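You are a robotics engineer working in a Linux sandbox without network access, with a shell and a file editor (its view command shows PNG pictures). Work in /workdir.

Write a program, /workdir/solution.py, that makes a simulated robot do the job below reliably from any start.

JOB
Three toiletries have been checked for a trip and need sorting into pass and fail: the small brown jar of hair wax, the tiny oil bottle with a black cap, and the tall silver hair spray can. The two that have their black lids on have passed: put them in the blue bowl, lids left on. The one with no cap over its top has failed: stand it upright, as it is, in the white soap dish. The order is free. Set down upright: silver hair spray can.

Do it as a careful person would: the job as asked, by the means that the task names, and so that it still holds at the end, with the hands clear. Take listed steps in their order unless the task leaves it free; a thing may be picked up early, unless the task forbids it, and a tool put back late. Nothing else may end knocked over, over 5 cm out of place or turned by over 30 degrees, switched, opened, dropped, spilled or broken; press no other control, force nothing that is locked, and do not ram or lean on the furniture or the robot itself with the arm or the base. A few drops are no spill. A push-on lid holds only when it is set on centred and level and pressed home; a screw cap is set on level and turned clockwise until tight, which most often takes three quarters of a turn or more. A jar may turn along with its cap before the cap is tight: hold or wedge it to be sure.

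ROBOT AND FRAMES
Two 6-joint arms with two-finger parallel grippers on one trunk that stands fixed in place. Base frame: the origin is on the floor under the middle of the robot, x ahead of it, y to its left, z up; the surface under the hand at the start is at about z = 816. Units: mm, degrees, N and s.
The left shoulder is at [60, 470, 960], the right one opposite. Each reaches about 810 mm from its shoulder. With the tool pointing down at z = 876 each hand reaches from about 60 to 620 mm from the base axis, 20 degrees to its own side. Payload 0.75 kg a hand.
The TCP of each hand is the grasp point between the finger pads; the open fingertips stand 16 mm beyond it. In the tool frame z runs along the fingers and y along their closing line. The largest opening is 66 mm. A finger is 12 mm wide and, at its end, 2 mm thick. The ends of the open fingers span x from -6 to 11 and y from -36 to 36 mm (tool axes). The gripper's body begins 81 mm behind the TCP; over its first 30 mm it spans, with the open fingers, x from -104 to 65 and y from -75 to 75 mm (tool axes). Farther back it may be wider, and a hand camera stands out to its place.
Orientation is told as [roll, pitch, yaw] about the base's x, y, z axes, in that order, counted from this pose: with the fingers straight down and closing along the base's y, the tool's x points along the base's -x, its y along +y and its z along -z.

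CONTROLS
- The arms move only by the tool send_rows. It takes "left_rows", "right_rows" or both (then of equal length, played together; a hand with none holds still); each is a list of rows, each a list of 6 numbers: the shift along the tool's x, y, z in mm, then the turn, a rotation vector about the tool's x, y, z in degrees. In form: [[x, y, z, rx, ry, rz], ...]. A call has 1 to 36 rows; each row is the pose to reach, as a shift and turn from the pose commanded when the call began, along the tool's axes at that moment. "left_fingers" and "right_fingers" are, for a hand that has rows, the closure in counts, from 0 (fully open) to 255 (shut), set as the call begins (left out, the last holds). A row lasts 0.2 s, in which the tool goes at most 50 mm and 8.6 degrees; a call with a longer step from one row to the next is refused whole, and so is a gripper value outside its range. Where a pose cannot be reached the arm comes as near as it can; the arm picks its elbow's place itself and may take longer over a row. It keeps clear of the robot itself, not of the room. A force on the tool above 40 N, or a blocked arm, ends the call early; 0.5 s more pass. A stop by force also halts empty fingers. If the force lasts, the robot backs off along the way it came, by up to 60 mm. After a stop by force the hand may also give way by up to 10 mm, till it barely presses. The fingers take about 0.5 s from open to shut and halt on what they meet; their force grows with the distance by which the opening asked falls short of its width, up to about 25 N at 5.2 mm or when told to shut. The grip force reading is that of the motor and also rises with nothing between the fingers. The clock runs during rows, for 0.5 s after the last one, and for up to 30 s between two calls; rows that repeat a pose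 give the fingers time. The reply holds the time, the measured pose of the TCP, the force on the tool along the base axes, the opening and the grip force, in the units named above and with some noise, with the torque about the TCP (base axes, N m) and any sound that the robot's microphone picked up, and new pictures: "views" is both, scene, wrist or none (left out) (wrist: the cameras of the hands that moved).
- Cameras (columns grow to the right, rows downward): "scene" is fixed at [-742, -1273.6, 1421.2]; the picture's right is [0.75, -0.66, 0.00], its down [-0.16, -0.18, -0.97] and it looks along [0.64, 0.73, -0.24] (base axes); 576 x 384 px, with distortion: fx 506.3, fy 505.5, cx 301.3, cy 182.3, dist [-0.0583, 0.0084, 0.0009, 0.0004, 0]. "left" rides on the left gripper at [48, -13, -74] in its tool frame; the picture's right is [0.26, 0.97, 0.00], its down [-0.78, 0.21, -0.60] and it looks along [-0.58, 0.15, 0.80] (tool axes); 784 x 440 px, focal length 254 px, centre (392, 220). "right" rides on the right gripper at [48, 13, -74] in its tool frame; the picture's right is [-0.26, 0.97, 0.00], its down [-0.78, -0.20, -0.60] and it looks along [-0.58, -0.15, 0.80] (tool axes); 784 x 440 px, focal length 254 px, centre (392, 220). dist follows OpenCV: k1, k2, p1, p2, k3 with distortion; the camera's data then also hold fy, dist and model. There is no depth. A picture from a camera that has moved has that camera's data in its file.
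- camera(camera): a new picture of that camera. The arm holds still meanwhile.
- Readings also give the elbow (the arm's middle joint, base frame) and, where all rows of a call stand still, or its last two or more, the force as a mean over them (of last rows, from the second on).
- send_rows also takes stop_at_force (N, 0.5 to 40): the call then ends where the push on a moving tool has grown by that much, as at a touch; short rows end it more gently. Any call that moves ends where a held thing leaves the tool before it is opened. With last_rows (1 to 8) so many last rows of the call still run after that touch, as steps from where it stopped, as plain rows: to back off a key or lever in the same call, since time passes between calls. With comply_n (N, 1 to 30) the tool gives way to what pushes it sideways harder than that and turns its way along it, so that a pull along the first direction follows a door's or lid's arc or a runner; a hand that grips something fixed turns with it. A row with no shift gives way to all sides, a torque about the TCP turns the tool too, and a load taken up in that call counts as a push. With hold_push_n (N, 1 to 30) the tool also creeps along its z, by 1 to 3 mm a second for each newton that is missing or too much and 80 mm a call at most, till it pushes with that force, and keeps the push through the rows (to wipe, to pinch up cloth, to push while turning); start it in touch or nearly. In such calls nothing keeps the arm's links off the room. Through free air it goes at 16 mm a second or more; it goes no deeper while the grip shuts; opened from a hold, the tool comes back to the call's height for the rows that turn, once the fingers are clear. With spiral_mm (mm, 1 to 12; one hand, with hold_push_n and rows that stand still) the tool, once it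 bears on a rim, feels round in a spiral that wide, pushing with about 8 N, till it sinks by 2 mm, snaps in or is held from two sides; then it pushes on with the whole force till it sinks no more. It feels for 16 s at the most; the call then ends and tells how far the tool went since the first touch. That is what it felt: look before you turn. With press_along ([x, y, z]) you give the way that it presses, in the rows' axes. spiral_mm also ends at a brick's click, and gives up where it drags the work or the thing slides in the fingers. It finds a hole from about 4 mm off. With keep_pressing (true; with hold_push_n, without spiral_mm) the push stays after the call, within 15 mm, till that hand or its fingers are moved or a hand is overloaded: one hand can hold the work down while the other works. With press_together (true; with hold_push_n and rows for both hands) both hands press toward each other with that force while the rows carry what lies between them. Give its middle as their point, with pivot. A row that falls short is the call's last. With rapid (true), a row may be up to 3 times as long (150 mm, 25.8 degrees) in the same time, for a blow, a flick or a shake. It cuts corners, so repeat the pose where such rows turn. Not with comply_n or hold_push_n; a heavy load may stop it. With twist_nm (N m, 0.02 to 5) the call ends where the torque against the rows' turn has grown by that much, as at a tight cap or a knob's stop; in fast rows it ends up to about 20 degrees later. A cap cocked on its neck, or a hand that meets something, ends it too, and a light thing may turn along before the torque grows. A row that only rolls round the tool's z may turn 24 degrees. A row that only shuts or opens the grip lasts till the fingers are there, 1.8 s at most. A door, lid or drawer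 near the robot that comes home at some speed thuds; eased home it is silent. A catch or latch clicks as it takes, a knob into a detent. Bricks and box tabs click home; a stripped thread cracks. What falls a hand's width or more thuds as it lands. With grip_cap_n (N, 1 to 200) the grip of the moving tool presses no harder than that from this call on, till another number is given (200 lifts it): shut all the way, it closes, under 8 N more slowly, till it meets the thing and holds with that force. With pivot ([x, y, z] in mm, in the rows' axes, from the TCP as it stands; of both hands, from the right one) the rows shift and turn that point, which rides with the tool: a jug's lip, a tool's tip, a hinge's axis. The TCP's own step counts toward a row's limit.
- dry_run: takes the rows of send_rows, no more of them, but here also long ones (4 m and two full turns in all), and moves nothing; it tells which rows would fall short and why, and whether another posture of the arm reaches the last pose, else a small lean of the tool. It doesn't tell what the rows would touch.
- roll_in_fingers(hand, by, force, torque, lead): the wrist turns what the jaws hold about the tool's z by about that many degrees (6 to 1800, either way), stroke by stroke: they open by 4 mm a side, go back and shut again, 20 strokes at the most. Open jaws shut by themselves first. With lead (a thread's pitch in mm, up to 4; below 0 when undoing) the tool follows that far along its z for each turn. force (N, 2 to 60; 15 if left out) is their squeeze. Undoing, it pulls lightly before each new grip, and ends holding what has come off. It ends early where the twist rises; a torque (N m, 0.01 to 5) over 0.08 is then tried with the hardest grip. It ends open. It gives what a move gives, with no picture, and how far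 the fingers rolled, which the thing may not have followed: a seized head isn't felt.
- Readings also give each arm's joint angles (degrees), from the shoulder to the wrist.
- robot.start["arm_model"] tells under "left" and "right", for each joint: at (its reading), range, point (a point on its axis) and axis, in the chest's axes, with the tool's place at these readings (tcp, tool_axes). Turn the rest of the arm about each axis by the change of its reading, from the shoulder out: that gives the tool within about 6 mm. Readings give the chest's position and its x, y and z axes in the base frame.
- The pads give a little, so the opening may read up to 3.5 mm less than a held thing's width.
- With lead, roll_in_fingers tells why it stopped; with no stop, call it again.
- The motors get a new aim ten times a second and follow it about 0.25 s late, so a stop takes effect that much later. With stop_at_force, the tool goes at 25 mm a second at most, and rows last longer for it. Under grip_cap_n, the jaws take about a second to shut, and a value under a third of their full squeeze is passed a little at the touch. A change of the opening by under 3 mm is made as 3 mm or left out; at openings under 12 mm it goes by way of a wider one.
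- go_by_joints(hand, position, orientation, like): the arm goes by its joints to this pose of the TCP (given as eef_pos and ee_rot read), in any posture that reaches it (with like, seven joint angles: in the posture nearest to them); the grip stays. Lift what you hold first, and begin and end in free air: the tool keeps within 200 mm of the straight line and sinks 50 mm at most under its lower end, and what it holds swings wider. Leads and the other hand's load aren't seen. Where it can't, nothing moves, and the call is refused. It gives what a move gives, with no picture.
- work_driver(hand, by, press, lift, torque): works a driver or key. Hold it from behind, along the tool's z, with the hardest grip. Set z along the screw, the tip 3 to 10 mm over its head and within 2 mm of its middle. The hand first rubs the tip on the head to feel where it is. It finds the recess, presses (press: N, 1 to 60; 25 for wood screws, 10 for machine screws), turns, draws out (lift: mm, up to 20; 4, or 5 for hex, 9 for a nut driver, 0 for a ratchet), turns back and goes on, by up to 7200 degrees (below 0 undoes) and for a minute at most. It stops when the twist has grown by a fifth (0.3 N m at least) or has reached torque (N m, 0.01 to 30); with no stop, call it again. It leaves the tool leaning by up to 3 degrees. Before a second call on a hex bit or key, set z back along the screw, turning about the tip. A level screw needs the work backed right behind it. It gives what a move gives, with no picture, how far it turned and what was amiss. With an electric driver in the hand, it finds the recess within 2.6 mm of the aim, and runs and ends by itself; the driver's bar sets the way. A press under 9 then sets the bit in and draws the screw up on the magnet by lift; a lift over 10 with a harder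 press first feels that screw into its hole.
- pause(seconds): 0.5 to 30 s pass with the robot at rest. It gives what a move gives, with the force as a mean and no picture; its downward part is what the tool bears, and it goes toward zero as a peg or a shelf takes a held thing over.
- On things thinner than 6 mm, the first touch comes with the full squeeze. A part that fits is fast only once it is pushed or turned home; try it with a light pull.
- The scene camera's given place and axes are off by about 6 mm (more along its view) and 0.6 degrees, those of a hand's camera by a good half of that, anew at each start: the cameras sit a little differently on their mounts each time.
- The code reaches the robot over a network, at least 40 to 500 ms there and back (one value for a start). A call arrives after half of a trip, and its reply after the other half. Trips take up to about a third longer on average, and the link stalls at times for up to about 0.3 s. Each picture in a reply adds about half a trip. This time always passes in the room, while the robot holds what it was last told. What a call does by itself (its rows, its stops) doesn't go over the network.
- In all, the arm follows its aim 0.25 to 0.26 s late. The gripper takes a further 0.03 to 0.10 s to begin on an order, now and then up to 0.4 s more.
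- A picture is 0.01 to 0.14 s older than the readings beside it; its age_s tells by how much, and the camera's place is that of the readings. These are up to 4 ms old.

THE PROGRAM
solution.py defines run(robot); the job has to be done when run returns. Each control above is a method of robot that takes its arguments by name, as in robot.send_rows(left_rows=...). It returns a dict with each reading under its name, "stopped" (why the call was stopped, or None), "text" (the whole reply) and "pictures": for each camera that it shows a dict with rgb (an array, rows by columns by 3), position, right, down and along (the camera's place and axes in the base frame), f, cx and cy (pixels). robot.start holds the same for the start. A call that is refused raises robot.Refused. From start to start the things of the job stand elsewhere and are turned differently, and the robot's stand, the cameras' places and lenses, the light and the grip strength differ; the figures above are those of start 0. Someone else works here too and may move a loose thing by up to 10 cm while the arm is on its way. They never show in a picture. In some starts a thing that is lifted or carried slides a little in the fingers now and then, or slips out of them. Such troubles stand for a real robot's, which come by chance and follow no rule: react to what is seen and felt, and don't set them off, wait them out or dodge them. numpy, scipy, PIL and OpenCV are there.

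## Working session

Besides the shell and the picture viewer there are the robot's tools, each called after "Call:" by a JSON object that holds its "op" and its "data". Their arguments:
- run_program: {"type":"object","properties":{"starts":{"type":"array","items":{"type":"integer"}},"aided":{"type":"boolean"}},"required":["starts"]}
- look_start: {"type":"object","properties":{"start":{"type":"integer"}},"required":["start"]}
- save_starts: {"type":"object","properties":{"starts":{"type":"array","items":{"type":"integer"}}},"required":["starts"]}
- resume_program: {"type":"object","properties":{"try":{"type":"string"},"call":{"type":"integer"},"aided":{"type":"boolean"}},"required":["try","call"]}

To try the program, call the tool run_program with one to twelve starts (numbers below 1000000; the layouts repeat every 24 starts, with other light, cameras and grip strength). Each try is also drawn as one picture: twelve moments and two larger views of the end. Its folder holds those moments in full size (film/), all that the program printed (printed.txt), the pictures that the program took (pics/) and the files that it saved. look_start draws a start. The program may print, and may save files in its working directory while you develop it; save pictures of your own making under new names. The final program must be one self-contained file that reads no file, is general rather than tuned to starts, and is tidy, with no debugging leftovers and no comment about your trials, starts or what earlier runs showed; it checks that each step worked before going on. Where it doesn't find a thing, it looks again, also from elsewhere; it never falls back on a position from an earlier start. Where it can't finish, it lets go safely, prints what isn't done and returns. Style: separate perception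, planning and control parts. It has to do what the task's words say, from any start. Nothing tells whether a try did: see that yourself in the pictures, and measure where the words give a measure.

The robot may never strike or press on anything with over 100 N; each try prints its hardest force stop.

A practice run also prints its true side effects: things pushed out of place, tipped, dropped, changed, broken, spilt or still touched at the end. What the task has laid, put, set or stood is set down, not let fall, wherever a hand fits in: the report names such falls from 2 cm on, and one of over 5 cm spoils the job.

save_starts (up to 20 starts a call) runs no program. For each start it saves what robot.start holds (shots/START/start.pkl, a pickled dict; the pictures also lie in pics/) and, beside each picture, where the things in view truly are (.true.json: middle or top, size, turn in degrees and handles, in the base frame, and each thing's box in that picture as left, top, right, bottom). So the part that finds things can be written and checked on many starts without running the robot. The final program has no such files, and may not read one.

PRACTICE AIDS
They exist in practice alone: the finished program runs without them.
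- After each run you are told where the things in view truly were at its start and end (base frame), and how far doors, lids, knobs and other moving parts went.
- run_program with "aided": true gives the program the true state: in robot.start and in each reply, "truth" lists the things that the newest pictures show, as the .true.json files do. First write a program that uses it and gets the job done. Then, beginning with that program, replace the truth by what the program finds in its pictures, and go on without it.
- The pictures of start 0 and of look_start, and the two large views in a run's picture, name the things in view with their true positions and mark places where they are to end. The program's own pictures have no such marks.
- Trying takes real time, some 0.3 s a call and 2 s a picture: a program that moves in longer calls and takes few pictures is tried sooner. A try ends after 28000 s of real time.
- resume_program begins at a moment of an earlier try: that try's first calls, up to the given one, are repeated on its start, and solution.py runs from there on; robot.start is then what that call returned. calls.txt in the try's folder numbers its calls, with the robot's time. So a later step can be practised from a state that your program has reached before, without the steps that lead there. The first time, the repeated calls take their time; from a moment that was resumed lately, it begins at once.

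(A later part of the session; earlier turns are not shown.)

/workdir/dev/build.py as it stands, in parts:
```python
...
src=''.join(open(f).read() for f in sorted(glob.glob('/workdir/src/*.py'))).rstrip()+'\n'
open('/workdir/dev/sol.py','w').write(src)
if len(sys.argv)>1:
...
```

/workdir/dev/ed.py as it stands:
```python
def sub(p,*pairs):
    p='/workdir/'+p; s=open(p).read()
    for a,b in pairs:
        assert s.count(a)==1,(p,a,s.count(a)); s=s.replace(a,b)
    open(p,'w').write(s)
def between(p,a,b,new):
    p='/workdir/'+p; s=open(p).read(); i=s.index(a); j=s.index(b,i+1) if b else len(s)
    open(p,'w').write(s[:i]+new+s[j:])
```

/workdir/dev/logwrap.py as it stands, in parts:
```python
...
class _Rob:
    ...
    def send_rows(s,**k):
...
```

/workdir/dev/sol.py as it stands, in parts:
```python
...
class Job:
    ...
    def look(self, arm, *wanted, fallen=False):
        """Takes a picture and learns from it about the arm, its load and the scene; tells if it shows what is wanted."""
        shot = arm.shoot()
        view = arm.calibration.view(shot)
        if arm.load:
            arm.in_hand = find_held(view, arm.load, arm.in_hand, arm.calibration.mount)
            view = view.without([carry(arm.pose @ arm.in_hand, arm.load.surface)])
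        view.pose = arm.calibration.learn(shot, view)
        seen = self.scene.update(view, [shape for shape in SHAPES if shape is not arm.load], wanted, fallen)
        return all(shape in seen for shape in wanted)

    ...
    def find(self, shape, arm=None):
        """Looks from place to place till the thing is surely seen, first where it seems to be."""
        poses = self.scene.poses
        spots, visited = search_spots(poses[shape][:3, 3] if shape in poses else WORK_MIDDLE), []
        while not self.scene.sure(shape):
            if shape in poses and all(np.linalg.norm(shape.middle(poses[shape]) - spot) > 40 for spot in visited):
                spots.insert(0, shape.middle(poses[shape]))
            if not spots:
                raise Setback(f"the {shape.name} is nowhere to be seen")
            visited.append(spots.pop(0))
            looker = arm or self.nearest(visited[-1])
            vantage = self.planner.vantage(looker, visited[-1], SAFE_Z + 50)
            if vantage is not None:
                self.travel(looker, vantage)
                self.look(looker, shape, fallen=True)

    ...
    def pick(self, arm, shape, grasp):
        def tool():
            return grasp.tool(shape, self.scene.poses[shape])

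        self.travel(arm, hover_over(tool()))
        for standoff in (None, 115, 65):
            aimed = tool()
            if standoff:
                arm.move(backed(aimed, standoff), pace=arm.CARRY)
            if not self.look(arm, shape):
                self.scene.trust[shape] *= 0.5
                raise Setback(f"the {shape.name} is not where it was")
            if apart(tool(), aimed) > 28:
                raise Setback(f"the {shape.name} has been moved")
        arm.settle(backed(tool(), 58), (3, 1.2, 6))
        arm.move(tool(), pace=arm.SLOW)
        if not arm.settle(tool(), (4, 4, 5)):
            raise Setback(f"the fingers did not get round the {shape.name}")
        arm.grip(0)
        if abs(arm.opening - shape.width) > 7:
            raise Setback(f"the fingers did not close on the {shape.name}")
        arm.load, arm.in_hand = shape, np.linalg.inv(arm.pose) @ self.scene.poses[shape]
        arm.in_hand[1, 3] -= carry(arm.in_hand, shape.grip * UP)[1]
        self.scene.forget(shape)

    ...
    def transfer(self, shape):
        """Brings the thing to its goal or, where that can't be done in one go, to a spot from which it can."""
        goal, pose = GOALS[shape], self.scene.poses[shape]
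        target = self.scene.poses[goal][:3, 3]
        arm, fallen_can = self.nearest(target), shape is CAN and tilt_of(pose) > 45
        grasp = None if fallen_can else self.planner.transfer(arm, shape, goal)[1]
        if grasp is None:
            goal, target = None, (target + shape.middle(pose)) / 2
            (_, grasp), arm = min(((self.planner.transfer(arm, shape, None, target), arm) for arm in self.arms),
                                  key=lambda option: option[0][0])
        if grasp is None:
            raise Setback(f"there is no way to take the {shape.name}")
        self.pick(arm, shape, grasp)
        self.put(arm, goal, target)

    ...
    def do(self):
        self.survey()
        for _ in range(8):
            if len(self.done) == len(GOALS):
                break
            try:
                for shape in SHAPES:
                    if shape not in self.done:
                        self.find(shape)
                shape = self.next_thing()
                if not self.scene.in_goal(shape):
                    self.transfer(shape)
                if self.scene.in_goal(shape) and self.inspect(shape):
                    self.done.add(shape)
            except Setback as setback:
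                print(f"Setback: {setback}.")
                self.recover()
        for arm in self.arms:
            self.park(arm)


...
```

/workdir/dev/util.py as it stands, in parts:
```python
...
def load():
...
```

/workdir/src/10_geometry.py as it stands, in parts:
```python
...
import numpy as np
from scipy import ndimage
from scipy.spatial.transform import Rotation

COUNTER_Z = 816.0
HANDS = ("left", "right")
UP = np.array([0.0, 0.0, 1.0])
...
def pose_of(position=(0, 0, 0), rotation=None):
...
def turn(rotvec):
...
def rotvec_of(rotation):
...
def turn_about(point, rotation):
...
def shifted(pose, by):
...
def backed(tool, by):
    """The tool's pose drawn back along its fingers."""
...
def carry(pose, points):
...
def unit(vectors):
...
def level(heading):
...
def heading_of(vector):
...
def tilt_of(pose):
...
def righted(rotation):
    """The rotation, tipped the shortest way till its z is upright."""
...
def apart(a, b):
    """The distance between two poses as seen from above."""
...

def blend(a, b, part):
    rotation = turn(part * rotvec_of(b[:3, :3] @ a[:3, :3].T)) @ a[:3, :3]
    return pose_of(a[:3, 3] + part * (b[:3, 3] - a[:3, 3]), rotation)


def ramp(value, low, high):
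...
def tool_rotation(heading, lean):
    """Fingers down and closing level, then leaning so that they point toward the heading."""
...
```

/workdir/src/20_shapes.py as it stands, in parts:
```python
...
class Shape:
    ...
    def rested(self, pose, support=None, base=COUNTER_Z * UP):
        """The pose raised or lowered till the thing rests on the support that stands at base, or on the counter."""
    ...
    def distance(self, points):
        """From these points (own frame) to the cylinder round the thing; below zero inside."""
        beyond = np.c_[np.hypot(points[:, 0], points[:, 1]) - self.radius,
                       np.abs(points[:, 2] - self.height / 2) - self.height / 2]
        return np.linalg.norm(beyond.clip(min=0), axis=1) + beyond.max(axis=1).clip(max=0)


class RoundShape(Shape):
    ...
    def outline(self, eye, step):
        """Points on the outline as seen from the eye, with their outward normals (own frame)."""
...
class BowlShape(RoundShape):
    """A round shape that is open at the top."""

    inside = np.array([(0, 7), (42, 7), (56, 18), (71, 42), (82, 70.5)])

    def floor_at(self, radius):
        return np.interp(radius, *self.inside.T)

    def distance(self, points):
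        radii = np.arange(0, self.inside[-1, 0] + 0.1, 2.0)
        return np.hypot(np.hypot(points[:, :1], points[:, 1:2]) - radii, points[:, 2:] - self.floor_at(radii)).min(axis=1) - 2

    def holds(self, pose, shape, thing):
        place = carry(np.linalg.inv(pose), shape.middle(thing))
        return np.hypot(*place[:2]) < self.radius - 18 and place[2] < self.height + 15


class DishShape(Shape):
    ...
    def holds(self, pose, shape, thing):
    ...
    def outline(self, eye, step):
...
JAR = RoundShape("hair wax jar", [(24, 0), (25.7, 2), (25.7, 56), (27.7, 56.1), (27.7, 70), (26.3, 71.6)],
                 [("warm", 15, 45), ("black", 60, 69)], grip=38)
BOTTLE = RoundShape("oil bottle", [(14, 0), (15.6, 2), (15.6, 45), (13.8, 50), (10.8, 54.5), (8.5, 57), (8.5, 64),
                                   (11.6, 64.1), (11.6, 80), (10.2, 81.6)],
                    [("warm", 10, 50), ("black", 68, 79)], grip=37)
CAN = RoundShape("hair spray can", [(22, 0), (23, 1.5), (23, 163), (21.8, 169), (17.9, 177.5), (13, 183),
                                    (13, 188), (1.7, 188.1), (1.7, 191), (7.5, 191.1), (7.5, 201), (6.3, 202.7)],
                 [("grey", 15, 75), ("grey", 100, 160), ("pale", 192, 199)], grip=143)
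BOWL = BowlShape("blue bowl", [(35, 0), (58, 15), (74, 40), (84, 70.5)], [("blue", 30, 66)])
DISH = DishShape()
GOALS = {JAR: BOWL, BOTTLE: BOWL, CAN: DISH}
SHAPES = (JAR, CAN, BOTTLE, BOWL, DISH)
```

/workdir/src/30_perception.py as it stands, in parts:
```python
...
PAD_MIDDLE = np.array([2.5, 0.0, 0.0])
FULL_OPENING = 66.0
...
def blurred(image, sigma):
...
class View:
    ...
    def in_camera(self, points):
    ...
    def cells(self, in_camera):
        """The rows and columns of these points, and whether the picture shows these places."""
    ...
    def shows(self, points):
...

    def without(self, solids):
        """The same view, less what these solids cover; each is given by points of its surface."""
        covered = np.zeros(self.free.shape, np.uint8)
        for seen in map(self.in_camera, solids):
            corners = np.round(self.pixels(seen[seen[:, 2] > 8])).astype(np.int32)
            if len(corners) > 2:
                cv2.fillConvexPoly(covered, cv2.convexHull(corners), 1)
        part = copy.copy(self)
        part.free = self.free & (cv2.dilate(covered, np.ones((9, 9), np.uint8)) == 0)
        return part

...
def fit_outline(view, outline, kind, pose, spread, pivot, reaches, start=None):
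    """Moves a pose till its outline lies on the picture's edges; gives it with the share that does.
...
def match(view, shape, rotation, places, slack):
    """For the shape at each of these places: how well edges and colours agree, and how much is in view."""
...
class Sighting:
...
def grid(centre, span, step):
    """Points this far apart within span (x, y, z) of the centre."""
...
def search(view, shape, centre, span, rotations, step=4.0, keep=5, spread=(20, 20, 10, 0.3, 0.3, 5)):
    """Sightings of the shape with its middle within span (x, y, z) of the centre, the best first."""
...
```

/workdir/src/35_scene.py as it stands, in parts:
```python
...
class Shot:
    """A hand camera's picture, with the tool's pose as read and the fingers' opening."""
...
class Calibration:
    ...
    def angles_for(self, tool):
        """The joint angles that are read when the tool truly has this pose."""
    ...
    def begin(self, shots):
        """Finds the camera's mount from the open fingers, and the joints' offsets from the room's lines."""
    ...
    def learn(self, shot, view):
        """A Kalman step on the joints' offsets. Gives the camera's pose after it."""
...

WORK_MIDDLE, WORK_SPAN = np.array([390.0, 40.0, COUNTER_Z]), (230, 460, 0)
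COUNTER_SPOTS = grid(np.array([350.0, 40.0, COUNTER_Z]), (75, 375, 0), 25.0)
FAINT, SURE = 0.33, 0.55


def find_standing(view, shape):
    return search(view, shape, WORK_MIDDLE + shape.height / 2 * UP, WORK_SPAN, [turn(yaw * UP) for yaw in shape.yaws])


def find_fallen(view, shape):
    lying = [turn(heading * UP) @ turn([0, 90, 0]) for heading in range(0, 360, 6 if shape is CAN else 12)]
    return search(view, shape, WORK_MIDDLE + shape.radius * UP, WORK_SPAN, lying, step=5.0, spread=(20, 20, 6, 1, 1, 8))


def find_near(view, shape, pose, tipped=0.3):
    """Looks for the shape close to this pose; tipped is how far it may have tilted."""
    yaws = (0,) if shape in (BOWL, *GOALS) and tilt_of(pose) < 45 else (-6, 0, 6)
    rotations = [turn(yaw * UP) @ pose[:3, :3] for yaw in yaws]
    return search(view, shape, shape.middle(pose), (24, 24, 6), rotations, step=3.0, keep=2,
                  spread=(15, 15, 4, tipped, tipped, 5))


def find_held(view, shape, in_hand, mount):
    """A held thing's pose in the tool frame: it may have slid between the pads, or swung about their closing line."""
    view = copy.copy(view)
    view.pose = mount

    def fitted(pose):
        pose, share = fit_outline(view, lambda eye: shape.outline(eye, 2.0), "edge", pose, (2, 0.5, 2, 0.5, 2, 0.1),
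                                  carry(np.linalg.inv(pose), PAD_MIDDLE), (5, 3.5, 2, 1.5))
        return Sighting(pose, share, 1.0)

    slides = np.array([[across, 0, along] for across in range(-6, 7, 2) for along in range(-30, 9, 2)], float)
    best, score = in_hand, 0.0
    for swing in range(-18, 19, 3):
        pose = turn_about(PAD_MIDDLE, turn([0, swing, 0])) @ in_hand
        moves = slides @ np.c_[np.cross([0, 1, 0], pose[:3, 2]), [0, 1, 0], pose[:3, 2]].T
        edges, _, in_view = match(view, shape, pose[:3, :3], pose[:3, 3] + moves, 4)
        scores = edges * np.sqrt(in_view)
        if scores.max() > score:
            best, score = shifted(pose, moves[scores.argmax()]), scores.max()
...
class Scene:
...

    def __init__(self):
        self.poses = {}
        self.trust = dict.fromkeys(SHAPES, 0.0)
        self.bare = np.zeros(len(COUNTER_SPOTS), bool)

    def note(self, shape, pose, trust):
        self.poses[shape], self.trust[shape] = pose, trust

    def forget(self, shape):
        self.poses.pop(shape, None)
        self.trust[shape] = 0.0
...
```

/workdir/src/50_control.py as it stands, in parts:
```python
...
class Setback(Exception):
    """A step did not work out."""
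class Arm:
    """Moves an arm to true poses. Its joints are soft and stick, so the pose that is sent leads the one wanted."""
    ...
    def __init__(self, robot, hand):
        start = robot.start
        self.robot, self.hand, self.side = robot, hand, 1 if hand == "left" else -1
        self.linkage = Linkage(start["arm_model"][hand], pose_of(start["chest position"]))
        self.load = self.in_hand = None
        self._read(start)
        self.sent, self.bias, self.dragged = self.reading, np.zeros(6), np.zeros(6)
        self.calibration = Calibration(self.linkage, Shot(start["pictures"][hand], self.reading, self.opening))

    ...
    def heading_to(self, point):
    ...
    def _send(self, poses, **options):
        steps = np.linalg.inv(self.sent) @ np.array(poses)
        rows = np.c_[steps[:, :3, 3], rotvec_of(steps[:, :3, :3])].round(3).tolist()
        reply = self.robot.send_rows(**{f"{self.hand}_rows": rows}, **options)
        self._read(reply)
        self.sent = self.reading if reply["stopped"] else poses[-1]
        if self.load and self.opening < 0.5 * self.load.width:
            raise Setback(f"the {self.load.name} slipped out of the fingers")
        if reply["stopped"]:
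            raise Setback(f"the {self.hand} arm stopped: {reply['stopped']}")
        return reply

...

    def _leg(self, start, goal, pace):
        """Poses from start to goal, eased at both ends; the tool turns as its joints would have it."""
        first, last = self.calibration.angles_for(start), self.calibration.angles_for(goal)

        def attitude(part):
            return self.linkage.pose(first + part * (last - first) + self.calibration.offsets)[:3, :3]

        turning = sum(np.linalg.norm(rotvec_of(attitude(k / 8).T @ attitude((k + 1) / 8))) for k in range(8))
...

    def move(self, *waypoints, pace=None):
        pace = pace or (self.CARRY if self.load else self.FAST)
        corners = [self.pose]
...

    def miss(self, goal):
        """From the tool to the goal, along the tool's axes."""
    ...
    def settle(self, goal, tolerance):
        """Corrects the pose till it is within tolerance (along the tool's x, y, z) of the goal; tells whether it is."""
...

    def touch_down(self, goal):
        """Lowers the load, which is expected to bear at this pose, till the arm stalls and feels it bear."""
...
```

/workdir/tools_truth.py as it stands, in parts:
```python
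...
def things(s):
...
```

```bash
cd /workdir && cp -r src dev/src_v1 && python3 - <<'EOF'
import sys; sys.path.insert(0,'dev')
from ed import *
sub('src/10_geometry.py',
 ("from scipy import ndimage\n","from scipy import ndimage, spatial\n"),
 ('''def blend(a, b, part):
    rotation = turn(part * rotvec_of(b[:3, :3] @ a[:3, :3].T)) @ a[:3, :3]
    return pose_of(a[:3, 3] + part * (b[:3, 3] - a[:3, 3]), rotation)
''','''def lies(pose):
    return tilt_of(pose) > 45


def angle_between(a, b):
    return abs((a - b + 180) % 360 - 180)
'''))
sub('src/20_shapes.py',
 ('''        beyond = np.c_[np.hypot(points[:, 0], points[:, 1]) - self.radius,
                       np.abs(points[:, 2] - self.height / 2) - self.height / 2]
        return np.linalg.norm(beyond.clip(min=0), axis=1) + beyond.max(axis=1).clip(max=0)
''','''        beyond = np.c_[self.beside(points[:, :2]), np.abs(points[:, 2] - self.height / 2) - self.height / 2]
        return np.linalg.norm(beyond.clip(min=0), axis=1) + beyond.max(axis=1).clip(max=0)

    def beside(self, places):
        return np.linalg.norm(places, axis=1) - self.radius
'''),
 ("to the cylinder round the thing; below zero inside","to the upright hull of the thing; below zero inside"),
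 ('''    def floor_at(self, radius):
        return np.full_like(radius, self.floor)
''','''    def __init__(self):
        rim = self.outline(200 * UP, 15.0)[0]
        self.surface = np.vstack([rim, rim * [1, 1, 0]])

    def beside(self, places):
        return np.linalg.norm((np.abs(places) - self.half + self.corner).clip(min=0), axis=1) - self.corner - 2

    def floor_at(self, radius):
        return np.full_like(radius, self.floor)
'''),
 ("grip=143","grip=132"),
 ("(0, 7), (42, 7), (56, 18)","(0, 7), (41, 7), (56, 18)"))
sub('src/30_perception.py',
 ('''    def without(self, solids):
        """The same view, less what these solids cover; each is given by points of its surface."""
''','''    def seen_from(self, pose):
        """The same picture, as if the camera had this pose."""
        other = copy.copy(self)
        other.pose = pose
        return other

    def without(self, solids):
        """The same view, less what these solids cover; each is given by points of its surface."""
'''))
between('src/35_scene.py','WORK_MIDDLE, WORK_SPAN',None,'''WORK_MIDDLE, WORK_SPAN = np.array([390.0, 40.0, COUNTER_Z]), (230, 460, 0)
COUNTER_CELLS = grid(WORK_MIDDLE, (170, 460, 0), 10.0)
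CLUTTER_HEIGHT = 35.0
FAINT, SURE = 0.33, 0.55


def tilted(tilts, step):
    return [turn(heading * UP) @ turn([0, tilt, 0]) for tilt in tilts for heading in range(0, 360, step)]


def find_standing(view, shape):
    return search(view, shape, WORK_MIDDLE + shape.height / 2 * UP, WORK_SPAN, [turn(yaw * UP) for yaw in shape.yaws])


def find_fallen(view, shape):
    return search(view, shape, WORK_MIDDLE + (shape.radius + 4) * UP, WORK_SPAN, tilted([90], 6 if shape is CAN else 12),
                  step=5.0, spread=(20, 20, 10, 6, 6, 8))


def find_tumbled(view, shape, bowl):
    return search(view, shape, bowl[:3, 3] + 42 * UP, (56, 56, 16), tilted(range(20, 121, 20), 20),
                  spread=(10, 10, 8, 10, 10, 10))


def find_near(view, shape, pose, askew):
    """Looks for the shape close to this pose; askew tells whether it may have tilted."""
    yaws = (-6, 0, 6) if shape is DISH or lies(pose) else (0,)
    tilt = 6 if askew else 0.3
    return search(view, shape, shape.middle(pose), (24, 24, 6), [turn(yaw * UP) @ pose[:3, :3] for yaw in yaws],
                  step=3.0, keep=2, spread=(15, 15, 4, tilt, tilt, 5))


def find_held(view, shape, in_hand, mount):
    """A held thing's pose in the tool frame: it may have slid between the pads, or swung about their closing line."""
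    view = view.seen_from(mount)

    def fitted(pose):
        pose, share = fit_outline(view, lambda eye: shape.outline(eye, 2.0), "edge", pose, (2, 0.5, 2, 0.5, 2, 0.1),
                                  carry(np.linalg.inv(pose), PAD_MIDDLE), (5, 3.5, 2, 1.5))
        return Sighting(pose, share, 1.0)

    held_at = carry(np.linalg.inv(in_hand), PAD_MIDDLE)[2]
    slides = np.array([[across, 0, along] for across in range(-8, 9, 2)
                       for along in np.arange(held_at - shape.height - 8, 20, 2)])
    best, score = in_hand, 0.0
    for swing in range(-24, 25, 3):
        pose = turn_about(PAD_MIDDLE, turn([0, swing, 0])) @ in_hand
        moves = slides @ np.c_[np.cross([0, 1, 0], pose[:3, 2]), [0, 1, 0], pose[:3, 2]].T
        edges, _, in_view = match(view, shape, pose[:3, :3], pose[:3, 3] + moves, 4)
        scores = edges * np.sqrt(in_view)
        if scores.max() > score:
            best, score = shifted(pose, moves[scores.argmax()]), scores.max()
    stayed, moved = fitted(in_hand), fitted(best)
    if moved.quality > max(1.25 * stayed.quality, 0.4):
        return moved.pose
    return stayed.pose if stayed.quality > 0.4 else in_hand


class Scene:
    """Where the things are thought to be, how far that is trusted, and where else the counter is not bare."""

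    def __init__(self):
        self.poses = {}
        self.trust = dict.fromkeys(SHAPES, 0.0)
        self._rough = np.zeros(len(COUNTER_CELLS), bool)
        self._clutter = spatial.KDTree(np.zeros((0, 2)))

    def note(self, shape, pose, trust):
        self.poses[shape], self.trust[shape] = pose, trust

    def doubt(self, shape):
        self.trust[shape] *= 0.5

    def sure(self, shape):
        return self.trust[shape] >= SURE

    def in_goal(self, shape):
        goal = GOALS.get(shape)
        return goal in self.poses and self.sure(shape) and goal.holds(self.poses[goal], shape, self.poses[shape])

    def contents(self, support):
        return [shape for shape, goal in GOALS.items() if goal is support and self.in_goal(shape)]

    def solid(self, shape, grown=0.0):
        """Points of the thing's surface, moved out by so much."""
        points = carry(self.poses[shape], shape.surface)
        return points + grown * unit(points - shape.middle(self.poses[shape]))

    def gaps(self, points, but):
        """For each thing but these, its least distance from the points."""
        return {shape: shape.distance(carry(np.linalg.inv(pose), points)).min()
                for shape, pose in self.poses.items() if shape not in but and self.trust[shape] > FAINT / 2}

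    def room(self, points, but):
        return min(self.gaps(points, but).values(), default=np.inf)

    def clutter_gaps(self, points):
        """From each point to the nearest unknown thing on the counter, as seen from above."""
        return self._clutter.query(points[:, :2], distance_upper_bound=120)[0]

    def heights(self, points):
        """Of each point above the counter, or above an unknown thing that may lie there."""
        return points[:, 2] - COUNTER_Z - CLUTTER_HEIGHT * (self.clutter_gaps(points) < 18)

    def offset_of(self, views):
        """The shift that brings what an arm's views show onto the counter, and onto what is known already."""
        heights, misses = [], []
        for view in views:
            for shape in SHAPES:
                for sighting in find_standing(view, shape)[:1]:
                    if sighting.worth >= SURE:
                        heights.append(COUNTER_Z - sighting.pose[2, 3])
                        if self.sure(shape) and apart(self.poses[shape], sighting.pose) < 70:
                            misses.append((self.poses[shape] - sighting.pose)[:2, 3])
        return np.r_[np.median(misses or [[0, 0]], axis=0), np.median(heights or [0])]

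    def update(self, view, shapes, wanted=(), fallen=False):
        """Takes in a view; gives those of the shapes that it shows. What is in its goal and not seen goes with that."""
        before, placed = dict(self.poses), [shape for shape in GOALS if self.in_goal(shape)]
        seen = [shape for shape in shapes if self._follow(self._unhidden(view, shape), shape, shape in wanted, fallen)]
        for shape in placed:
            if self.poses[shape] is before[shape]:
                self.poses[shape] = shifted(before[shape], (self.poses[GOALS[shape]] - before[GOALS[shape]])[:3, 3])
        self._map_counter(view)
        return seen

    def _map_counter(self, view):
        view = view.without([self.solid(shape, 14) for shape in self.poses if self.sure(shape)])
        row, column, shown = view.cells(view.in_camera(COUNTER_CELLS[:, None] + grid(np.zeros(3), (4, 4, 0), 2.0)))
        slope = np.hypot(*np.gradient(blurred(view.tones[..., 0], 2.0)))[row, column]
        judged = shown.all(axis=1) & (np.linalg.norm(COUNTER_CELLS - view.eye, axis=1) < 520)
        self._rough[judged] = ((slope > 0.014).mean(axis=1) > 0.2)[judged]
        self._clutter = spatial.KDTree(COUNTER_CELLS[self._rough, :2])

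    def _unhidden(self, view, shape):
        def far(other):
            return np.linalg.norm(other.middle(self.poses[other]) - view.eye)

        limit = far(shape) if shape in GOALS and shape in self.poses else np.inf
        return view.without([self.solid(other) for other in GOALS
                             if other is not shape and self.sure(other) and far(other) < limit])

    def _follow(self, view, shape, wanted, fallen):
        """Looks for the shape where it was last and, if it is missed there, all over the view."""
        if shape in self.poses and self._confirm(view, shape, wanted):
            return True
        if self.sure(shape) and not wanted and shape is not CAN:
            return False
        best = self._best(shape, find_standing(view, shape))
        if fallen and wanted and shape in GOALS and (best is None or best.worth < 0.75):
            found = find_fallen(view, shape)
            if GOALS[shape] is BOWL and self.sure(BOWL):
                found += find_tumbled(view, shape, self.poses[BOWL])
            best = self._best(shape, found + [best] if best else found)
        if best is None or best.worth < max(FAINT, min(self.trust[shape], SURE + 0.05)):
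            return False
        self.note(shape, best.pose, best.worth)
        return self.sure(shape)

    def _confirm(self, view, shape, wanted):
        """Whether the thing is where it was last. Only a good view of it corrects its pose."""
        pose, placed = self.poses[shape], self.in_goal(shape)
        if not lies(pose):
            pose = shape.rested(pose, *((GOALS[shape], self.poses[GOALS[shape]][:3, 3]) if placed else ()))
        in_view = match(view, shape, pose[:3, :3], pose[None, :3, 3], 1)[2][0]
        sight = view.eye - shape.middle(pose)
        clarity = ramp(in_view, 0.4, 0.9) * ramp(np.linalg.norm(sight), 520, 380)
        if not wanted and clarity == 0:
            return False
        for sighting in find_near(view, shape, pose, askew=wanted and (placed or lies(pose)))[:1]:
            if sighting.quality > (0.4 if self.sure(shape) else SURE) and sighting.worth > 0.25:
                good = wanted or not self.sure(shape) or (unit(sight)[2] > 0.7 and in_view > 0.7)
                self.note(shape, sighting.pose if good else self.poses[shape], max(sighting.worth, self.trust[shape]))
                return True
        if wanted or not (placed and GOALS[shape] is BOWL):
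            self.trust[shape] *= 1 - 0.5 * clarity
        return False

    def _best(self, shape, sightings):
        """The best of those sightings that are not where another thing surely is."""
        def taken(middle):
            return any(other.distance(carry(np.linalg.inv(self.poses[other]), middle[None]))[0] < min(shape.radius, 25) - 8
                       for other in GOALS if other is not shape and GOALS[other] is not shape and self.sure(other))

        free = [sighting for sighting in sightings if not taken(shape.middle(sighting.pose))]
        return max(free, key=lambda sighting: sighting.worth, default=None)
''')
EOF
cat > src/40_planning.py <<'EOF'


# ---------------------------------------------------------------- planning

SAFE_Z = COUNTER_Z + CAN.height + 48
COUNTER_SPOTS = grid(np.array([350.0, 20.0, COUNTER_Z]), (75, 350, 0), 25.0)
MARGIN = 14.0
FINGER_SECTIONS = ((16, -2, 9, 3), (3, -6, 12, 7), (-10, -11, 15, 12), (-24, -16, 17, 19),
                   (-36, -20, 17, 35), (-50, -25, 17, 42), (-66, -25, 17, 42))
HAND_BODY = np.array([[x, y, z] for x in np.linspace(-104, 65, 8) for y in np.linspace(-75, 75, 7)
                      for z in (-81, -135, -190, -245)]
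                     + [[x, y, z] for x, z in ((64, -61), (82, -82)) for y in (-35, 0, 35)])


def hand_points(opening):
    """Points all over the gripper, in the tool frame."""
    fingers = [[x, side * (opening / 2 + y), z] for z, low, high, thick in FINGER_SECTIONS
               for x in (low, high) for y in (0, thick / 2, thick) for side in (-1, 1)]
    return np.vstack([fingers, HAND_BODY])


def release_opening(shape):
    return min(shape.width + 18, FULL_OPENING)


def park_pose(side):
    return pose_of([295, 420 * side, 1135], tool_rotation(0, 0))


def survey_poses(side):
    return [pose_of([x, 55 + 215 * side, z], tool_rotation(0, lean)) for x, z, lean in ((320, 1165, 17), (270, 1180, -3))]


def search_spots(near):
    return sorted(grid(WORK_MIDDLE - [25, 0, 0], (100, 400, 0), 100.0), key=lambda spot: np.linalg.norm(spot - near))


def hover_over(tool):
    """The pose, back along the fingers and then up, at which the hand clears the tallest thing."""
    hover = backed(tool, np.clip((SAFE_Z - tool[2, 3]) / max(-tool[2, 2], 0.1), 140, 140 + 80 * tool[2, 2] ** 4))
    return shifted(hover, max(0, SAFE_Z - hover[2, 3]) * UP)


def cheapest(options):
    """Of (cost, option) pairs the cheapest one; (inf, None) if there is none that can be had."""
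    return min((pair for pair in options if pair[0] < np.inf), key=lambda pair: pair[0], default=(np.inf, None))


@dataclass
class Grasp:
    """A way to take a thing: the tool's heading and lean, and the distance from the thing's foot."""
    heading: float
    lean: float
    height: float

    def tool(self, pose):
        heading = self.heading
        if lies(pose):
            axis = heading_of(pose[:3, 2])
            heading = axis + 180 * round((heading - axis) / 180)
        point = carry(pose, self.height * UP)
        point[2] = max(point[2], COUNTER_Z + 23)
        rotation = tool_rotation(heading, self.lean)
        return pose_of(point - rotation @ PAD_MIDDLE, rotation)

    def in_hand(self, tool, pose):
        """The thing's pose in the tool frame once the pads have centred it and turned its axis into their plane."""
        pose = np.linalg.inv(tool) @ pose
        axis = unit(pose[:3, 2] * [1, 0, 1])
        rotation = turn(np.degrees(np.cross(pose[:3, 2], axis))) @ pose[:3, :3]
        return pose_of(carry(pose, self.height * UP) * [1, 0, 1] - self.height * axis, rotation)


@dataclass
class Target:
    """Where a thing is to go: on a support, or (None) on the counter near a point; upright, or else lying."""
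    support: Shape = None
    near: np.ndarray = None
    lying: bool = False


@dataclass
class Berth:
    """A way to set a thing down: on what, where from the middle of that, the tool's heading, and how far tipped ahead."""
    support: Shape
    offset: np.ndarray
    heading: float
    tip: float

    def pose(self, scene, shape, in_hand):
        upright = righted(tool_rotation(0, 45) @ in_hand[:3, :3])
        facing = heading_of((upright @ in_hand[:3, :3].T)[:, 1]) - 90
        rotation = turn(self.heading * UP) @ turn([0, self.tip, 0]) @ turn(-facing * UP) @ upright
        base = scene.poses[self.support][:3, 3] if self.support else COUNTER_Z * UP
        return shape.rested(pose_of(base + self.offset - shape.height / 2 * rotation[:, 2], rotation), self.support, base)

    def tool(self, scene, shape, in_hand):
        return self.pose(scene, shape, in_hand) @ np.linalg.inv(in_hand)


class Planner:
    """Chooses poses and ways for an arm that keep within its reach and clear of the things."""

    def __init__(self, scene):
        self.scene = scene

    def errand(self, arms, shape):
        """The arm, grasp and target for the thing's next move, or None.

        It goes to its goal if it can; else it is brought nearer, stood up, or laid so that it can be stood up.
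        """
        pose, goal = self.scene.poses[shape], GOALS[shape]
        middle = shape.middle(pose)
        if lies(pose):
            handy = np.array([350, np.clip(middle[1], -150, 150), COUNTER_Z])
            targets = [Target(near=middle), Target(near=handy, lying=True)]
        else:
            targets = [Target(goal), Target(near=(middle + self.scene.poses[goal][:3, 3]) / 2)]
        grasps = {arm: self._grasps(arm, shape) for arm in arms}
        for target in targets:
            errand = cheapest(self._transfer(arm, shape, grasps[arm], target) for arm in arms)[1]
            if errand:
                return errand
        return None

    def _transfer(self, arm, shape, grasps, target):
        pose, best, tried = self.scene.poses[shape], (np.inf, None), set()
        for cost, grasp in grasps:
            kind = grasp.lean, lies(pose) and grasp.heading
            if cost < best[0] and kind not in tried:
                tried.add(kind)
                cost += self.berth(arm, shape, grasp.in_hand(grasp.tool(pose), pose), target, best[0] - cost)[0]
                best = cheapest([best, (cost, (arm, grasp, target))])
        return best

    def _strain(self, arm, tools, points, but):
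        """How near these poses bring the joints to their limits and the points to things; inf if too near."""
        leeway = np.inf
        for tool in tools:
            leeway = min(leeway, arm.leeway(tool))
            if leeway < 2:
                return np.inf
        swept = np.vstack([carry(tool, points) for tool in tools])
        gaps = self.scene.gaps(swept, but)
        if min(gaps.values(), default=np.inf) < 3 or swept[:, 2].min() < COUNTER_Z:
            return np.inf
        low = swept[swept[:, 2] < COUNTER_Z + CLUTTER_HEIGHT]
        return (3 * max(0, 12 - leeway) + 40 * (self.scene.heights(low) < 0).any()
                + sum(4 * max(0, (30 if shape is CAN else MARGIN) - gap) for shape, gap in gaps.items()))

    def _grasps(self, arm, shape):
        """The ways in which the arm can take the thing, the easiest first, each with its cost."""
        pose, points = self.scene.poses[shape], hand_points(FULL_OPENING)
        ahead = arm.heading_to(shape.middle(pose))
        if lies(pose):
            heights = np.arange(40, 141, 20) if shape is CAN else [shape.grip - 8]
            options = [(0.4 * abs(lean) + abs(height - 0.55 * shape.height), Grasp(heading_of(pose[:3, 2]) + back, lean, height))
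                       for back in (0, 180) for lean in range(-42, 43, 6) for height in heights]
        else:
            options = [(0.4 * abs(aside) + abs(lean - 12), Grasp(ahead + aside, lean, shape.grip))
                       for aside in range(-90, 91, 15) for lean in range(0, 55, 6)]
        rated = []
        for cost, grasp in options:
            tool = grasp.tool(pose)
            tools = [backed(tool, by) for by in (0, 15, 35, 60, 90, 140)] + [hover_over(tool)]
            rated.append((cost + self._strain(arm, tools, points, [shape]), grasp))
        return sorted((pair for pair in rated if pair[0] < np.inf), key=lambda pair: pair[0])

    def _offsets(self, arm, shape, target):
        """Places for the thing, each with its cost. The first in the bowl leaves room for the next."""
        if target.support is DISH:
            return [(0, np.zeros(3))]
        if target.support is BOWL:
            centre = self.scene.poses[BOWL][:3, 3]
            ahead = arm.heading_to(centre)
            if not self.scene.contents(BOWL):
                return [(3 * abs(out - 44 + shape.radius), out * level(ahead)) for out in range(2, 34, 4)]
            places = [(2 * out + 0.1 * abs(aside), out * level(ahead + 180 + aside))
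                      for out in range(0, 56, 2) for aside in range(-180, 180, 15)]
            rooms = [self.scene.room((centre + place + 35 * UP)[None], [shape, BOWL]) - shape.radius for _, place in places]
            return [(cost + 8 * max(0, 5 - room), place) for (cost, place), room in zip(places, rooms) if 1 < room < 9]
        spots = np.vstack([target.near * [1, 1, 0] + COUNTER_Z * UP, COUNTER_SPOTS])
        rooms = np.minimum(self.scene.clutter_gaps(spots), [self.scene.room(spot[None] + 20 * UP, [shape]) for spot in spots])
        return [(0.5 * np.linalg.norm((spot - target.near)[:2]) + max(0, 45 - room), spot * [1, 1, 0])
                for spot, room in zip(spots, rooms - shape.radius) if room > 10]

    def berth(self, arm, shape, in_hand, target, limit=np.inf):
        """The cost of the easiest way to set the held thing down, if it is under the limit, and that way."""
        base = self.scene.poses[target.support][:3, 3] if target.support else np.zeros(3)
        if target.lying:
            turns = [(0.4 * angle_between(aside, 90 - tip), aside, tip) for aside in range(-180, 180, 15) for tip in (90, -90)]
        else:
            tips = (0, 7, 14) if target.support is BOWL else (0,)
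            turns = [(0.4 * abs(aside) + 3 * tip, aside, tip) for aside in range(-180, 180, 15) for tip in tips]
        options = sorted(((cost + more, offset, aside, tip) for cost, offset in self._offsets(arm, shape, target)
                          for more, aside, tip in turns), key=lambda option: option[0])
        points, best = hand_points(release_opening(shape)), (np.inf, None)
        for cost, offset, aside, tip in options[:2500]:
            if cost >= min(best[0], limit):
                break
            berth = Berth(target.support, offset, arm.heading_to(base + offset) + aside, tip)
            tool = berth.tool(self.scene, shape, in_hand)
            tools = [tool, shifted(tool, 35 * UP), shifted(tool, 80 * UP), backed(tool, 40), backed(tool, 100)]
            cost += self._strain(arm, tools, points, [shape])
            if cost < best[0]:
                solid = carry(tool @ in_hand, shape.surface)
                if self.scene.room(solid, [shape, target.support]) > 1 and (target.support or self.scene.clutter_gaps(solid).min() > 10):
                    best = cost, berth
        return best

    def lookout(self, arm, tool, support):
        """A pose like this one but beside the support, near the arm's way, with the support and its contents in view."""
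        solids = [self.scene.solid(shape) for shape in (support, *self.scene.contents(support))]
        points = np.vstack([hand_points(arm.opening), carry(arm.in_hand, arm.load.surface)])
        options = []
        for heading in range(0, 360, 15):
            option = shifted(tool, (support.radius + arm.load.radius + 25) * level(heading))
            view = arm.view.seen_from(option @ arm.calibration.mount)
            unseen = sum(1 - view.shows(solid).mean() for solid in solids)
            options.append((400 * unseen + apart(option, arm.pose) + self._strain(arm, [option], points, [arm.load]), option))
        return cheapest(options + [(1e6, tool)])[1]

    def vantage(self, arm, point, height):
        """A pose with the tool at this height from which the camera has the point in clear view, or None."""
        for lean in range(4, 61, 4):
            rotation = tool_rotation(arm.heading_to(point), lean)
            sight, camera = rotation @ turn([0, -11, 0])[:, 2], rotation @ arm.calibration.mount[:3, 3]
            tool = pose_of(point + sight * (height + camera[2] - point[2]) / sight[2] - camera, rotation)
            if arm.leeway(tool) > 8 and tool[0, 3] < COUNTER_CELLS[:, 0].max() - 70:
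                return tool
        return None

    @staticmethod
    def at_height(arm, tool, height):
        """The pose at this height, drawn in toward the shoulder as far as the arm needs."""
        tool = shifted(tool, (height - tool[2, 3]) * UP)
        inward = -level(arm.heading_to(tool[:3, 3]))
        options = (shifted(tool, by * inward) for by in range(0, 200, 10))
        return next((option for option in options if arm.leeway(option) > 2), tool)

    def route(self, arm, goal):
        """To a height, across, and on to the goal: an empty hand over all things, a load as low as clears them."""
        start = arm.pose
        if not arm.load:
            height = max(start[2, 3], goal[2, 3], SAFE_Z)
            return [self.at_height(arm, start, height), self.at_height(arm, goal, height), goal]
        points = np.vstack([hand_points(arm.opening), carry(arm.in_hand, arm.load.surface)])
        for height in np.arange(min(start[2, 3], goal[2, 3]), SAFE_Z + 150, 3):
            ends = self.at_height(arm, start, height), self.at_height(arm, goal, height)
            swept = np.vstack([carry(tool, points) for tool in arm.way(*ends, np.linspace(0, 1, 16))])
            low = swept[swept[:, 2] < COUNTER_Z + CLUTTER_HEIGHT + MARGIN]
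            if (self.scene.heights(low) > MARGIN - 1).all() and self.scene.room(swept, [arm.load]) > MARGIN - 1:
                break
        return [*ends, goal]
EOF
python3 - <<'EOF'
import sys; sys.path.insert(0,'/workdir/dev')
from ed import *
sub('src/50_control.py',
 ("        self.load = self.in_hand = None\n","        self.load = self.in_hand = self.view = self._hold = None\n"),
 ('''        if self.load and self.opening < 0.5 * self.load.width:
            raise Setback(f"the {self.load.name} slipped out of the fingers")
''','''        if self.load and self.opening < 0.55 * self.load.width:
            lost, self.load = self.load, None
            raise Setback(f"the {lost.name} slipped out of the fingers")
'''),
 ('''        reply = self.robot.send_rows(**{f"{self.hand}_rows": rows}, **options)
''','''        try:
            reply = self.robot.send_rows(**{f"{self.hand}_rows": rows}, **options)
        except self.robot.Refused as refusal:
            raise Setback(f"the {self.hand} arm refused a move: {refusal}") from refusal
'''))
between('src/50_control.py','    def _leg(','    def move(','''    def way(self, start, goal, parts):
        """Poses on the straight way from start to goal; the tool turns as its joints would have it."""
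        first, last = self.calibration.angles_for(start), self.calibration.angles_for(goal)
        return [pose_of(start[:3, 3] + part * (goal - start)[:3, 3],
                        self.linkage.pose(first + part * (last - first) + self.calibration.offsets)[:3, :3]) for part in parts]

    def _leg(self, start, goal, pace):
        """The way in steps of a row, eased at both ends."""
        poses = self.way(start, goal, np.linspace(0, 1, 9))
        turning = 8 * max(np.linalg.norm(rotvec_of(a[:3, :3].T @ b[:3, :3])) for a, b in zip(poses, poses[1:]))
        count = int(np.ceil(max(np.linalg.norm((goal - start)[:3, 3]) / pace, turning / 4, 0.1))) + 1
        return self.way(start, goal, 0.5 - 0.5 * np.cos(np.pi * np.arange(1, count + 1) / count))

''')
between('src/50_control.py','    def touch_down(',None,'''    def lower(self, goal, least):
        """Lowers the load toward the pose at which it should bear, to no less than so far above that.

        Tells whether it bears: then the arm stalls and feels it.
        """
        free = []
        for _ in range(60):
            height = self.pose[2, 3] - goal[2, 3]
            if height < least + 1:
                break
            step = np.clip((height - 4) / 3, 2, 8)
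            self.move(shifted(goal, (height - step) * UP), pace=self.SLOW)
            sunk = height - (self.pose[2, 3] - goal[2, 3])
            firmly = 3.0 if self.load is CAN or height > 4 else 1.0
            if free and sunk < 0.5 * step and self.upthrust > np.percentile(free, 60) + firmly:
                return True
            free.append(self.upthrust)
        return False

    def grip(self, opening):
        self._send([self.sent] * 3, **{f"{self.hand}_fingers": round(255 * (1 - opening / FULL_OPENING))})

    def take(self, shape, in_hand):
        self.load, self.in_hand, self._hold = shape, in_hand, (self.opening, carry(np.linalg.inv(in_hand), PAD_MIDDLE))

    def holds_well(self):
        """Whether the load is still held about as it was taken."""
        opening, point = self._hold
        return abs(self.opening - opening) < 1.5 and np.linalg.norm(carry(self.in_hand, point) - PAD_MIDDLE) < 20

    def shoot(self):
        reply = self._send([self.sent], views="wrist")
        return Shot(reply["pictures"][self.hand], self.reading, self.opening)
''')
EOF
cat > src/60_job.py <<'EOF'


# ---------------------------------------------------------------- the job

class Job:
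    ATTEMPTS = 7

    def __init__(self, robot):
        self.arms = [Arm(robot, hand) for hand in HANDS]
        self.scene = Scene()
        self.planner = Planner(self.scene)
        self.done = set()
        self.attempts = dict.fromkeys(GOALS, 0)

    def look(self, arm, *wanted, fallen=False):
        """Takes a picture and learns from it about the arm, its load and the scene; tells if it shows what is wanted."""
        shot = arm.shoot()
        view = arm.calibration.view(shot)
        if arm.load:
            arm.in_hand = find_held(view, arm.load, arm.in_hand, arm.calibration.mount)
            self.scene.note(arm.load, arm.pose @ arm.in_hand, 0.0)
            view = view.without([self.scene.solid(arm.load)])
        arm.view = view.seen_from(arm.calibration.learn(shot, view))
        seen = self.scene.update(arm.view, [shape for shape in SHAPES if shape is not arm.load], wanted, fallen)
        return all(shape in seen for shape in wanted)

    def park(self, arm):
        goal = park_pose(arm.side)
        if np.linalg.norm(arm.miss(goal)) > 60:
            arm.move(*self.planner.route(arm, goal))

    def travel(self, arm, goal):
        for other in self.arms:
            if other is not arm:
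                self.park(other)
        arm.move(*self.planner.route(arm, goal))

    def view_from_above(self, point, *wanted):
        arm = min(self.arms, key=lambda arm: np.linalg.norm(point - arm.linkage.shoulder))
        vantage = self.planner.vantage(arm, point, SAFE_Z + 35)
        if vantage is None:
            return False
        self.travel(arm, vantage)
        return self.look(arm, *wanted, fallen=True)

    def survey(self):
        for arm in self.arms:
            arm.move(self.planner.at_height(arm, arm.pose, SAFE_Z + 50))
        for arm in self.arms:
            shots = []
            for pose in survey_poses(arm.side):
                arm.move(pose)
                shots.append(arm.shoot())
            arm.calibration.begin(shots)
            arm.calibration.shift = self.scene.offset_of([arm.calibration.view(shot) for shot in shots])
            for shot in shots:
                self.scene.update(arm.calibration.view(shot), SHAPES)

    def find(self, shape):
        """Looks from place to place till the thing is surely seen, first where it seems to be."""
        poses = self.scene.poses
        spots, visited = search_spots(poses[shape][:3, 3] if shape in poses else WORK_MIDDLE), []
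        while not self.scene.sure(shape):
            if shape in poses:
                spots.insert(0, shape.middle(poses[shape]))
            spots = [spot for spot in spots if all(np.linalg.norm((spot - other)[:2]) > 45 for other in visited)]
            if not spots:
                self.attempts[shape if shape in GOALS else CAN] += 0
                raise Setback(f"the {shape.name} is nowhere to be seen")
            visited.append(spots[0])
            self.view_from_above(spots[0], shape)

    def pick(self, arm, shape, grasp):
        def tool():
            return grasp.tool(self.scene.poses[shape])

        clear = 40 if lies(self.scene.poses[shape]) else max(40, shape.height - grasp.height)
        self.travel(arm, hover_over(tool()))
        for standoff in (None, clear + 70, clear + 24):
            aimed = tool()
            if standoff:
                arm.move(backed(aimed, standoff), pace=arm.CARRY)
            if not self.look(arm, shape) and standoff:
                self.scene.doubt(shape)
            if not self.scene.sure(shape) or apart(tool(), aimed) > 28:
                raise Setback(f"the {shape.name} is not where it was")
        arm.settle(backed(tool(), clear + 18), (3, 1.2, 6))
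        arm.move(tool(), pace=arm.SLOW)
        if not arm.settle(tool(), (4, 4, 4)):
            raise Setback(f"the fingers did not get round the {shape.name}")
        arm.grip(0)
        if abs(arm.opening - shape.width) > 7:
            self.scene.doubt(shape)
            raise Setback(f"the fingers did not close on the {shape.name}")
        arm.take(shape, grasp.in_hand(arm.pose, self.scene.poses[shape]))
        self.scene.trust[shape] = 0.0
        arm.move(shifted(arm.pose, MARGIN * UP), pace=arm.SLOW)
        self.check_hold(arm)

    def check_hold(self, arm, *wanted):
        seen = self.look(arm, *wanted)
        if not arm.holds_well():
            raise Setback(f"the {arm.load.name} has slid in the fingers")
        return seen

    def choose_berth(self, arm, target):
        berth = self.planner.berth(arm, arm.load, arm.in_hand, target)[1]
        if berth is None:
            raise Setback(f"there is no way to set the {arm.load.name} down")
        return berth

    def over(self, arm, berth):
        """The tool's pose above the berth, with the load clear of the support's rim."""
        pose = berth.pose(self.scene, arm.load, arm.in_hand)
        rim = self.scene.solid(berth.support)[:, 2].max() if berth.support else COUNTER_Z + 6
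        return shifted(pose @ np.linalg.inv(arm.in_hand), (rim + MARGIN + 1 - carry(pose, arm.load.surface)[:, 2].min()) * UP)

    def approach(self, arm, target):
        """Carries the load to the side of its support, and takes a good look at that."""
        support = target.support
        lookout = self.planner.lookout(arm, self.over(arm, self.choose_berth(arm, target)), support)
        self.travel(arm, lookout)
        if not self.check_hold(arm, support, *self.scene.contents(support)) and not self.scene.sure(support):
            raise Setback(f"the {support.name} is not where it was")

    def put(self, arm, target):
        """Sets the load down, and lets go only when it bears where it should."""
        def tool():
            return berth.tool(self.scene, arm.load, arm.in_hand)

        wanted = [target.support] if target.support else []
        for _ in range(3):
            berth = self.choose_berth(arm, target)
            self.travel(arm, self.over(arm, berth))
            bears = False
            for least in (20, -25, None):
                self.look(arm, *wanted)
                if not all(map(self.scene.sure, wanted)):
                    raise Setback(f"the {target.support.name} is not where it was")
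                if bears or least is None or apart(tool(), arm.pose) > 25:
                    break
                bears = arm.lower(tool(), least)
            pose, aim = arm.pose @ arm.in_hand, tool() @ arm.in_hand
            if bears and np.linalg.norm((pose - aim)[:3, 3]) < 13 and abs(tilt_of(pose) - tilt_of(aim)) < 5:
                return self.release(arm)
        raise Setback(f"the {arm.load.name} did not come to rest")

    def release(self, arm):
        shape, arm.load = arm.load, None
        self.scene.note(shape, arm.pose @ arm.in_hand, SURE)
        arm.grip(release_opening(shape))
        arm.move(backed(arm.pose, 100), pace=arm.SLOW)
        arm.grip(FULL_OPENING)

    def set_aside(self, arm):
        self.look(arm)
        pose = arm.pose @ arm.in_hand
        self.put(arm, Target(near=arm.load.middle(pose), lying=lies(pose)))

    def let_go(self, arm):
        """Lowers the load onto whatever is under it."""
        arm.lower(arm.load.rested(arm.pose @ arm.in_hand) @ np.linalg.inv(arm.in_hand), -25)
        self.release(arm)

    @staticmethod
    def withdraw(arm):
        arm.grip(FULL_OPENING)
        if arm.pose[2, 3] < SAFE_Z - 20:
            arm.move(backed(arm.pose, 60), hover_over(arm.pose), pace=arm.CARRY)

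    @staticmethod
    def attempt(step, *arguments):
        try:
            step(*arguments)
        except Setback as setback:
            print(f"Setback: {setback}.")
            return False
        return True

    def recover(self):
        for arm in self.arms:
            for step in (self.set_aside, self.set_aside, self.let_go, self.let_go):
                if arm.load:
                    self.attempt(step, arm)
            if not arm.load:
                self.attempt(self.withdraw, arm)

    def inspect(self, shape):
        """Notes from a fresh picture whether the thing is in its goal."""
        self.done.discard(shape)
        if not self.view_from_above(shape.middle(self.scene.poses[shape]), shape, GOALS[shape]):
            self.scene.doubt(shape)
            raise Setback(f"the {shape.name} is not where it was left")
        if self.scene.in_goal(shape):
            self.done.add(shape)

    def advance(self, shape):
        """Makes the next move with this thing, and looks at what came of it."""
        self.find(shape)
        self.find(GOALS[shape])
        if not self.scene.in_goal(shape):
            errand = self.planner.errand(self.arms, shape)
            if errand is None:
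                self.scene.doubt(shape)
                raise Setback(f"there is no way to take the {shape.name}")
            arm, grasp, target = errand
            self.pick(arm, shape, grasp)
            if target.support:
                self.approach(arm, target)
            self.put(arm, target)
        self.inspect(shape)

    def next_thing(self):
        """The jar goes before the bottle; the tall can first if it stands nearer to them than its dish does.

        What has failed several times waits for the others.
        """
        def nearness(shape):
            return min(apart(poses[shape], poses[other]) for other in (JAR, BOTTLE))

        poses = self.scene.poses
        can_last = all(shape in poses for shape in SHAPES) and nearness(CAN) > nearness(DISH) and self.scene.sure(CAN)
        order = (JAR, BOTTLE, CAN) if can_last else (CAN, JAR, BOTTLE)
        pending = [shape for shape in order if shape not in self.done and self.attempts[shape] < self.ATTEMPTS]
        return min(pending, key=lambda shape: self.attempts[shape] > 3, default=None)

    def sort(self):
        while (shape := self.next_thing()) is not None:
            self.attempts[shape] += 1
            if not self.attempt(self.advance, shape):
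                self.recover()

    def do(self):
        if self.attempt(self.survey):
            self.sort()
            for shape in GOALS:
                if shape in self.done:
                    self.attempt(self.inspect, shape)
            self.sort()
        for arm in self.arms:
            self.attempt(self.park, arm)


def run(robot):
    job = Job(robot)
    job.do()
    for shape, goal in GOALS.items():
        print(f"{'Done' if shape in job.done else 'NOT DONE'}: the {shape.name} in the {goal.name}.")
EOF
python3 dev/build.py && cd dev && python3 -c "import sol"
```

```text
(no output)
```

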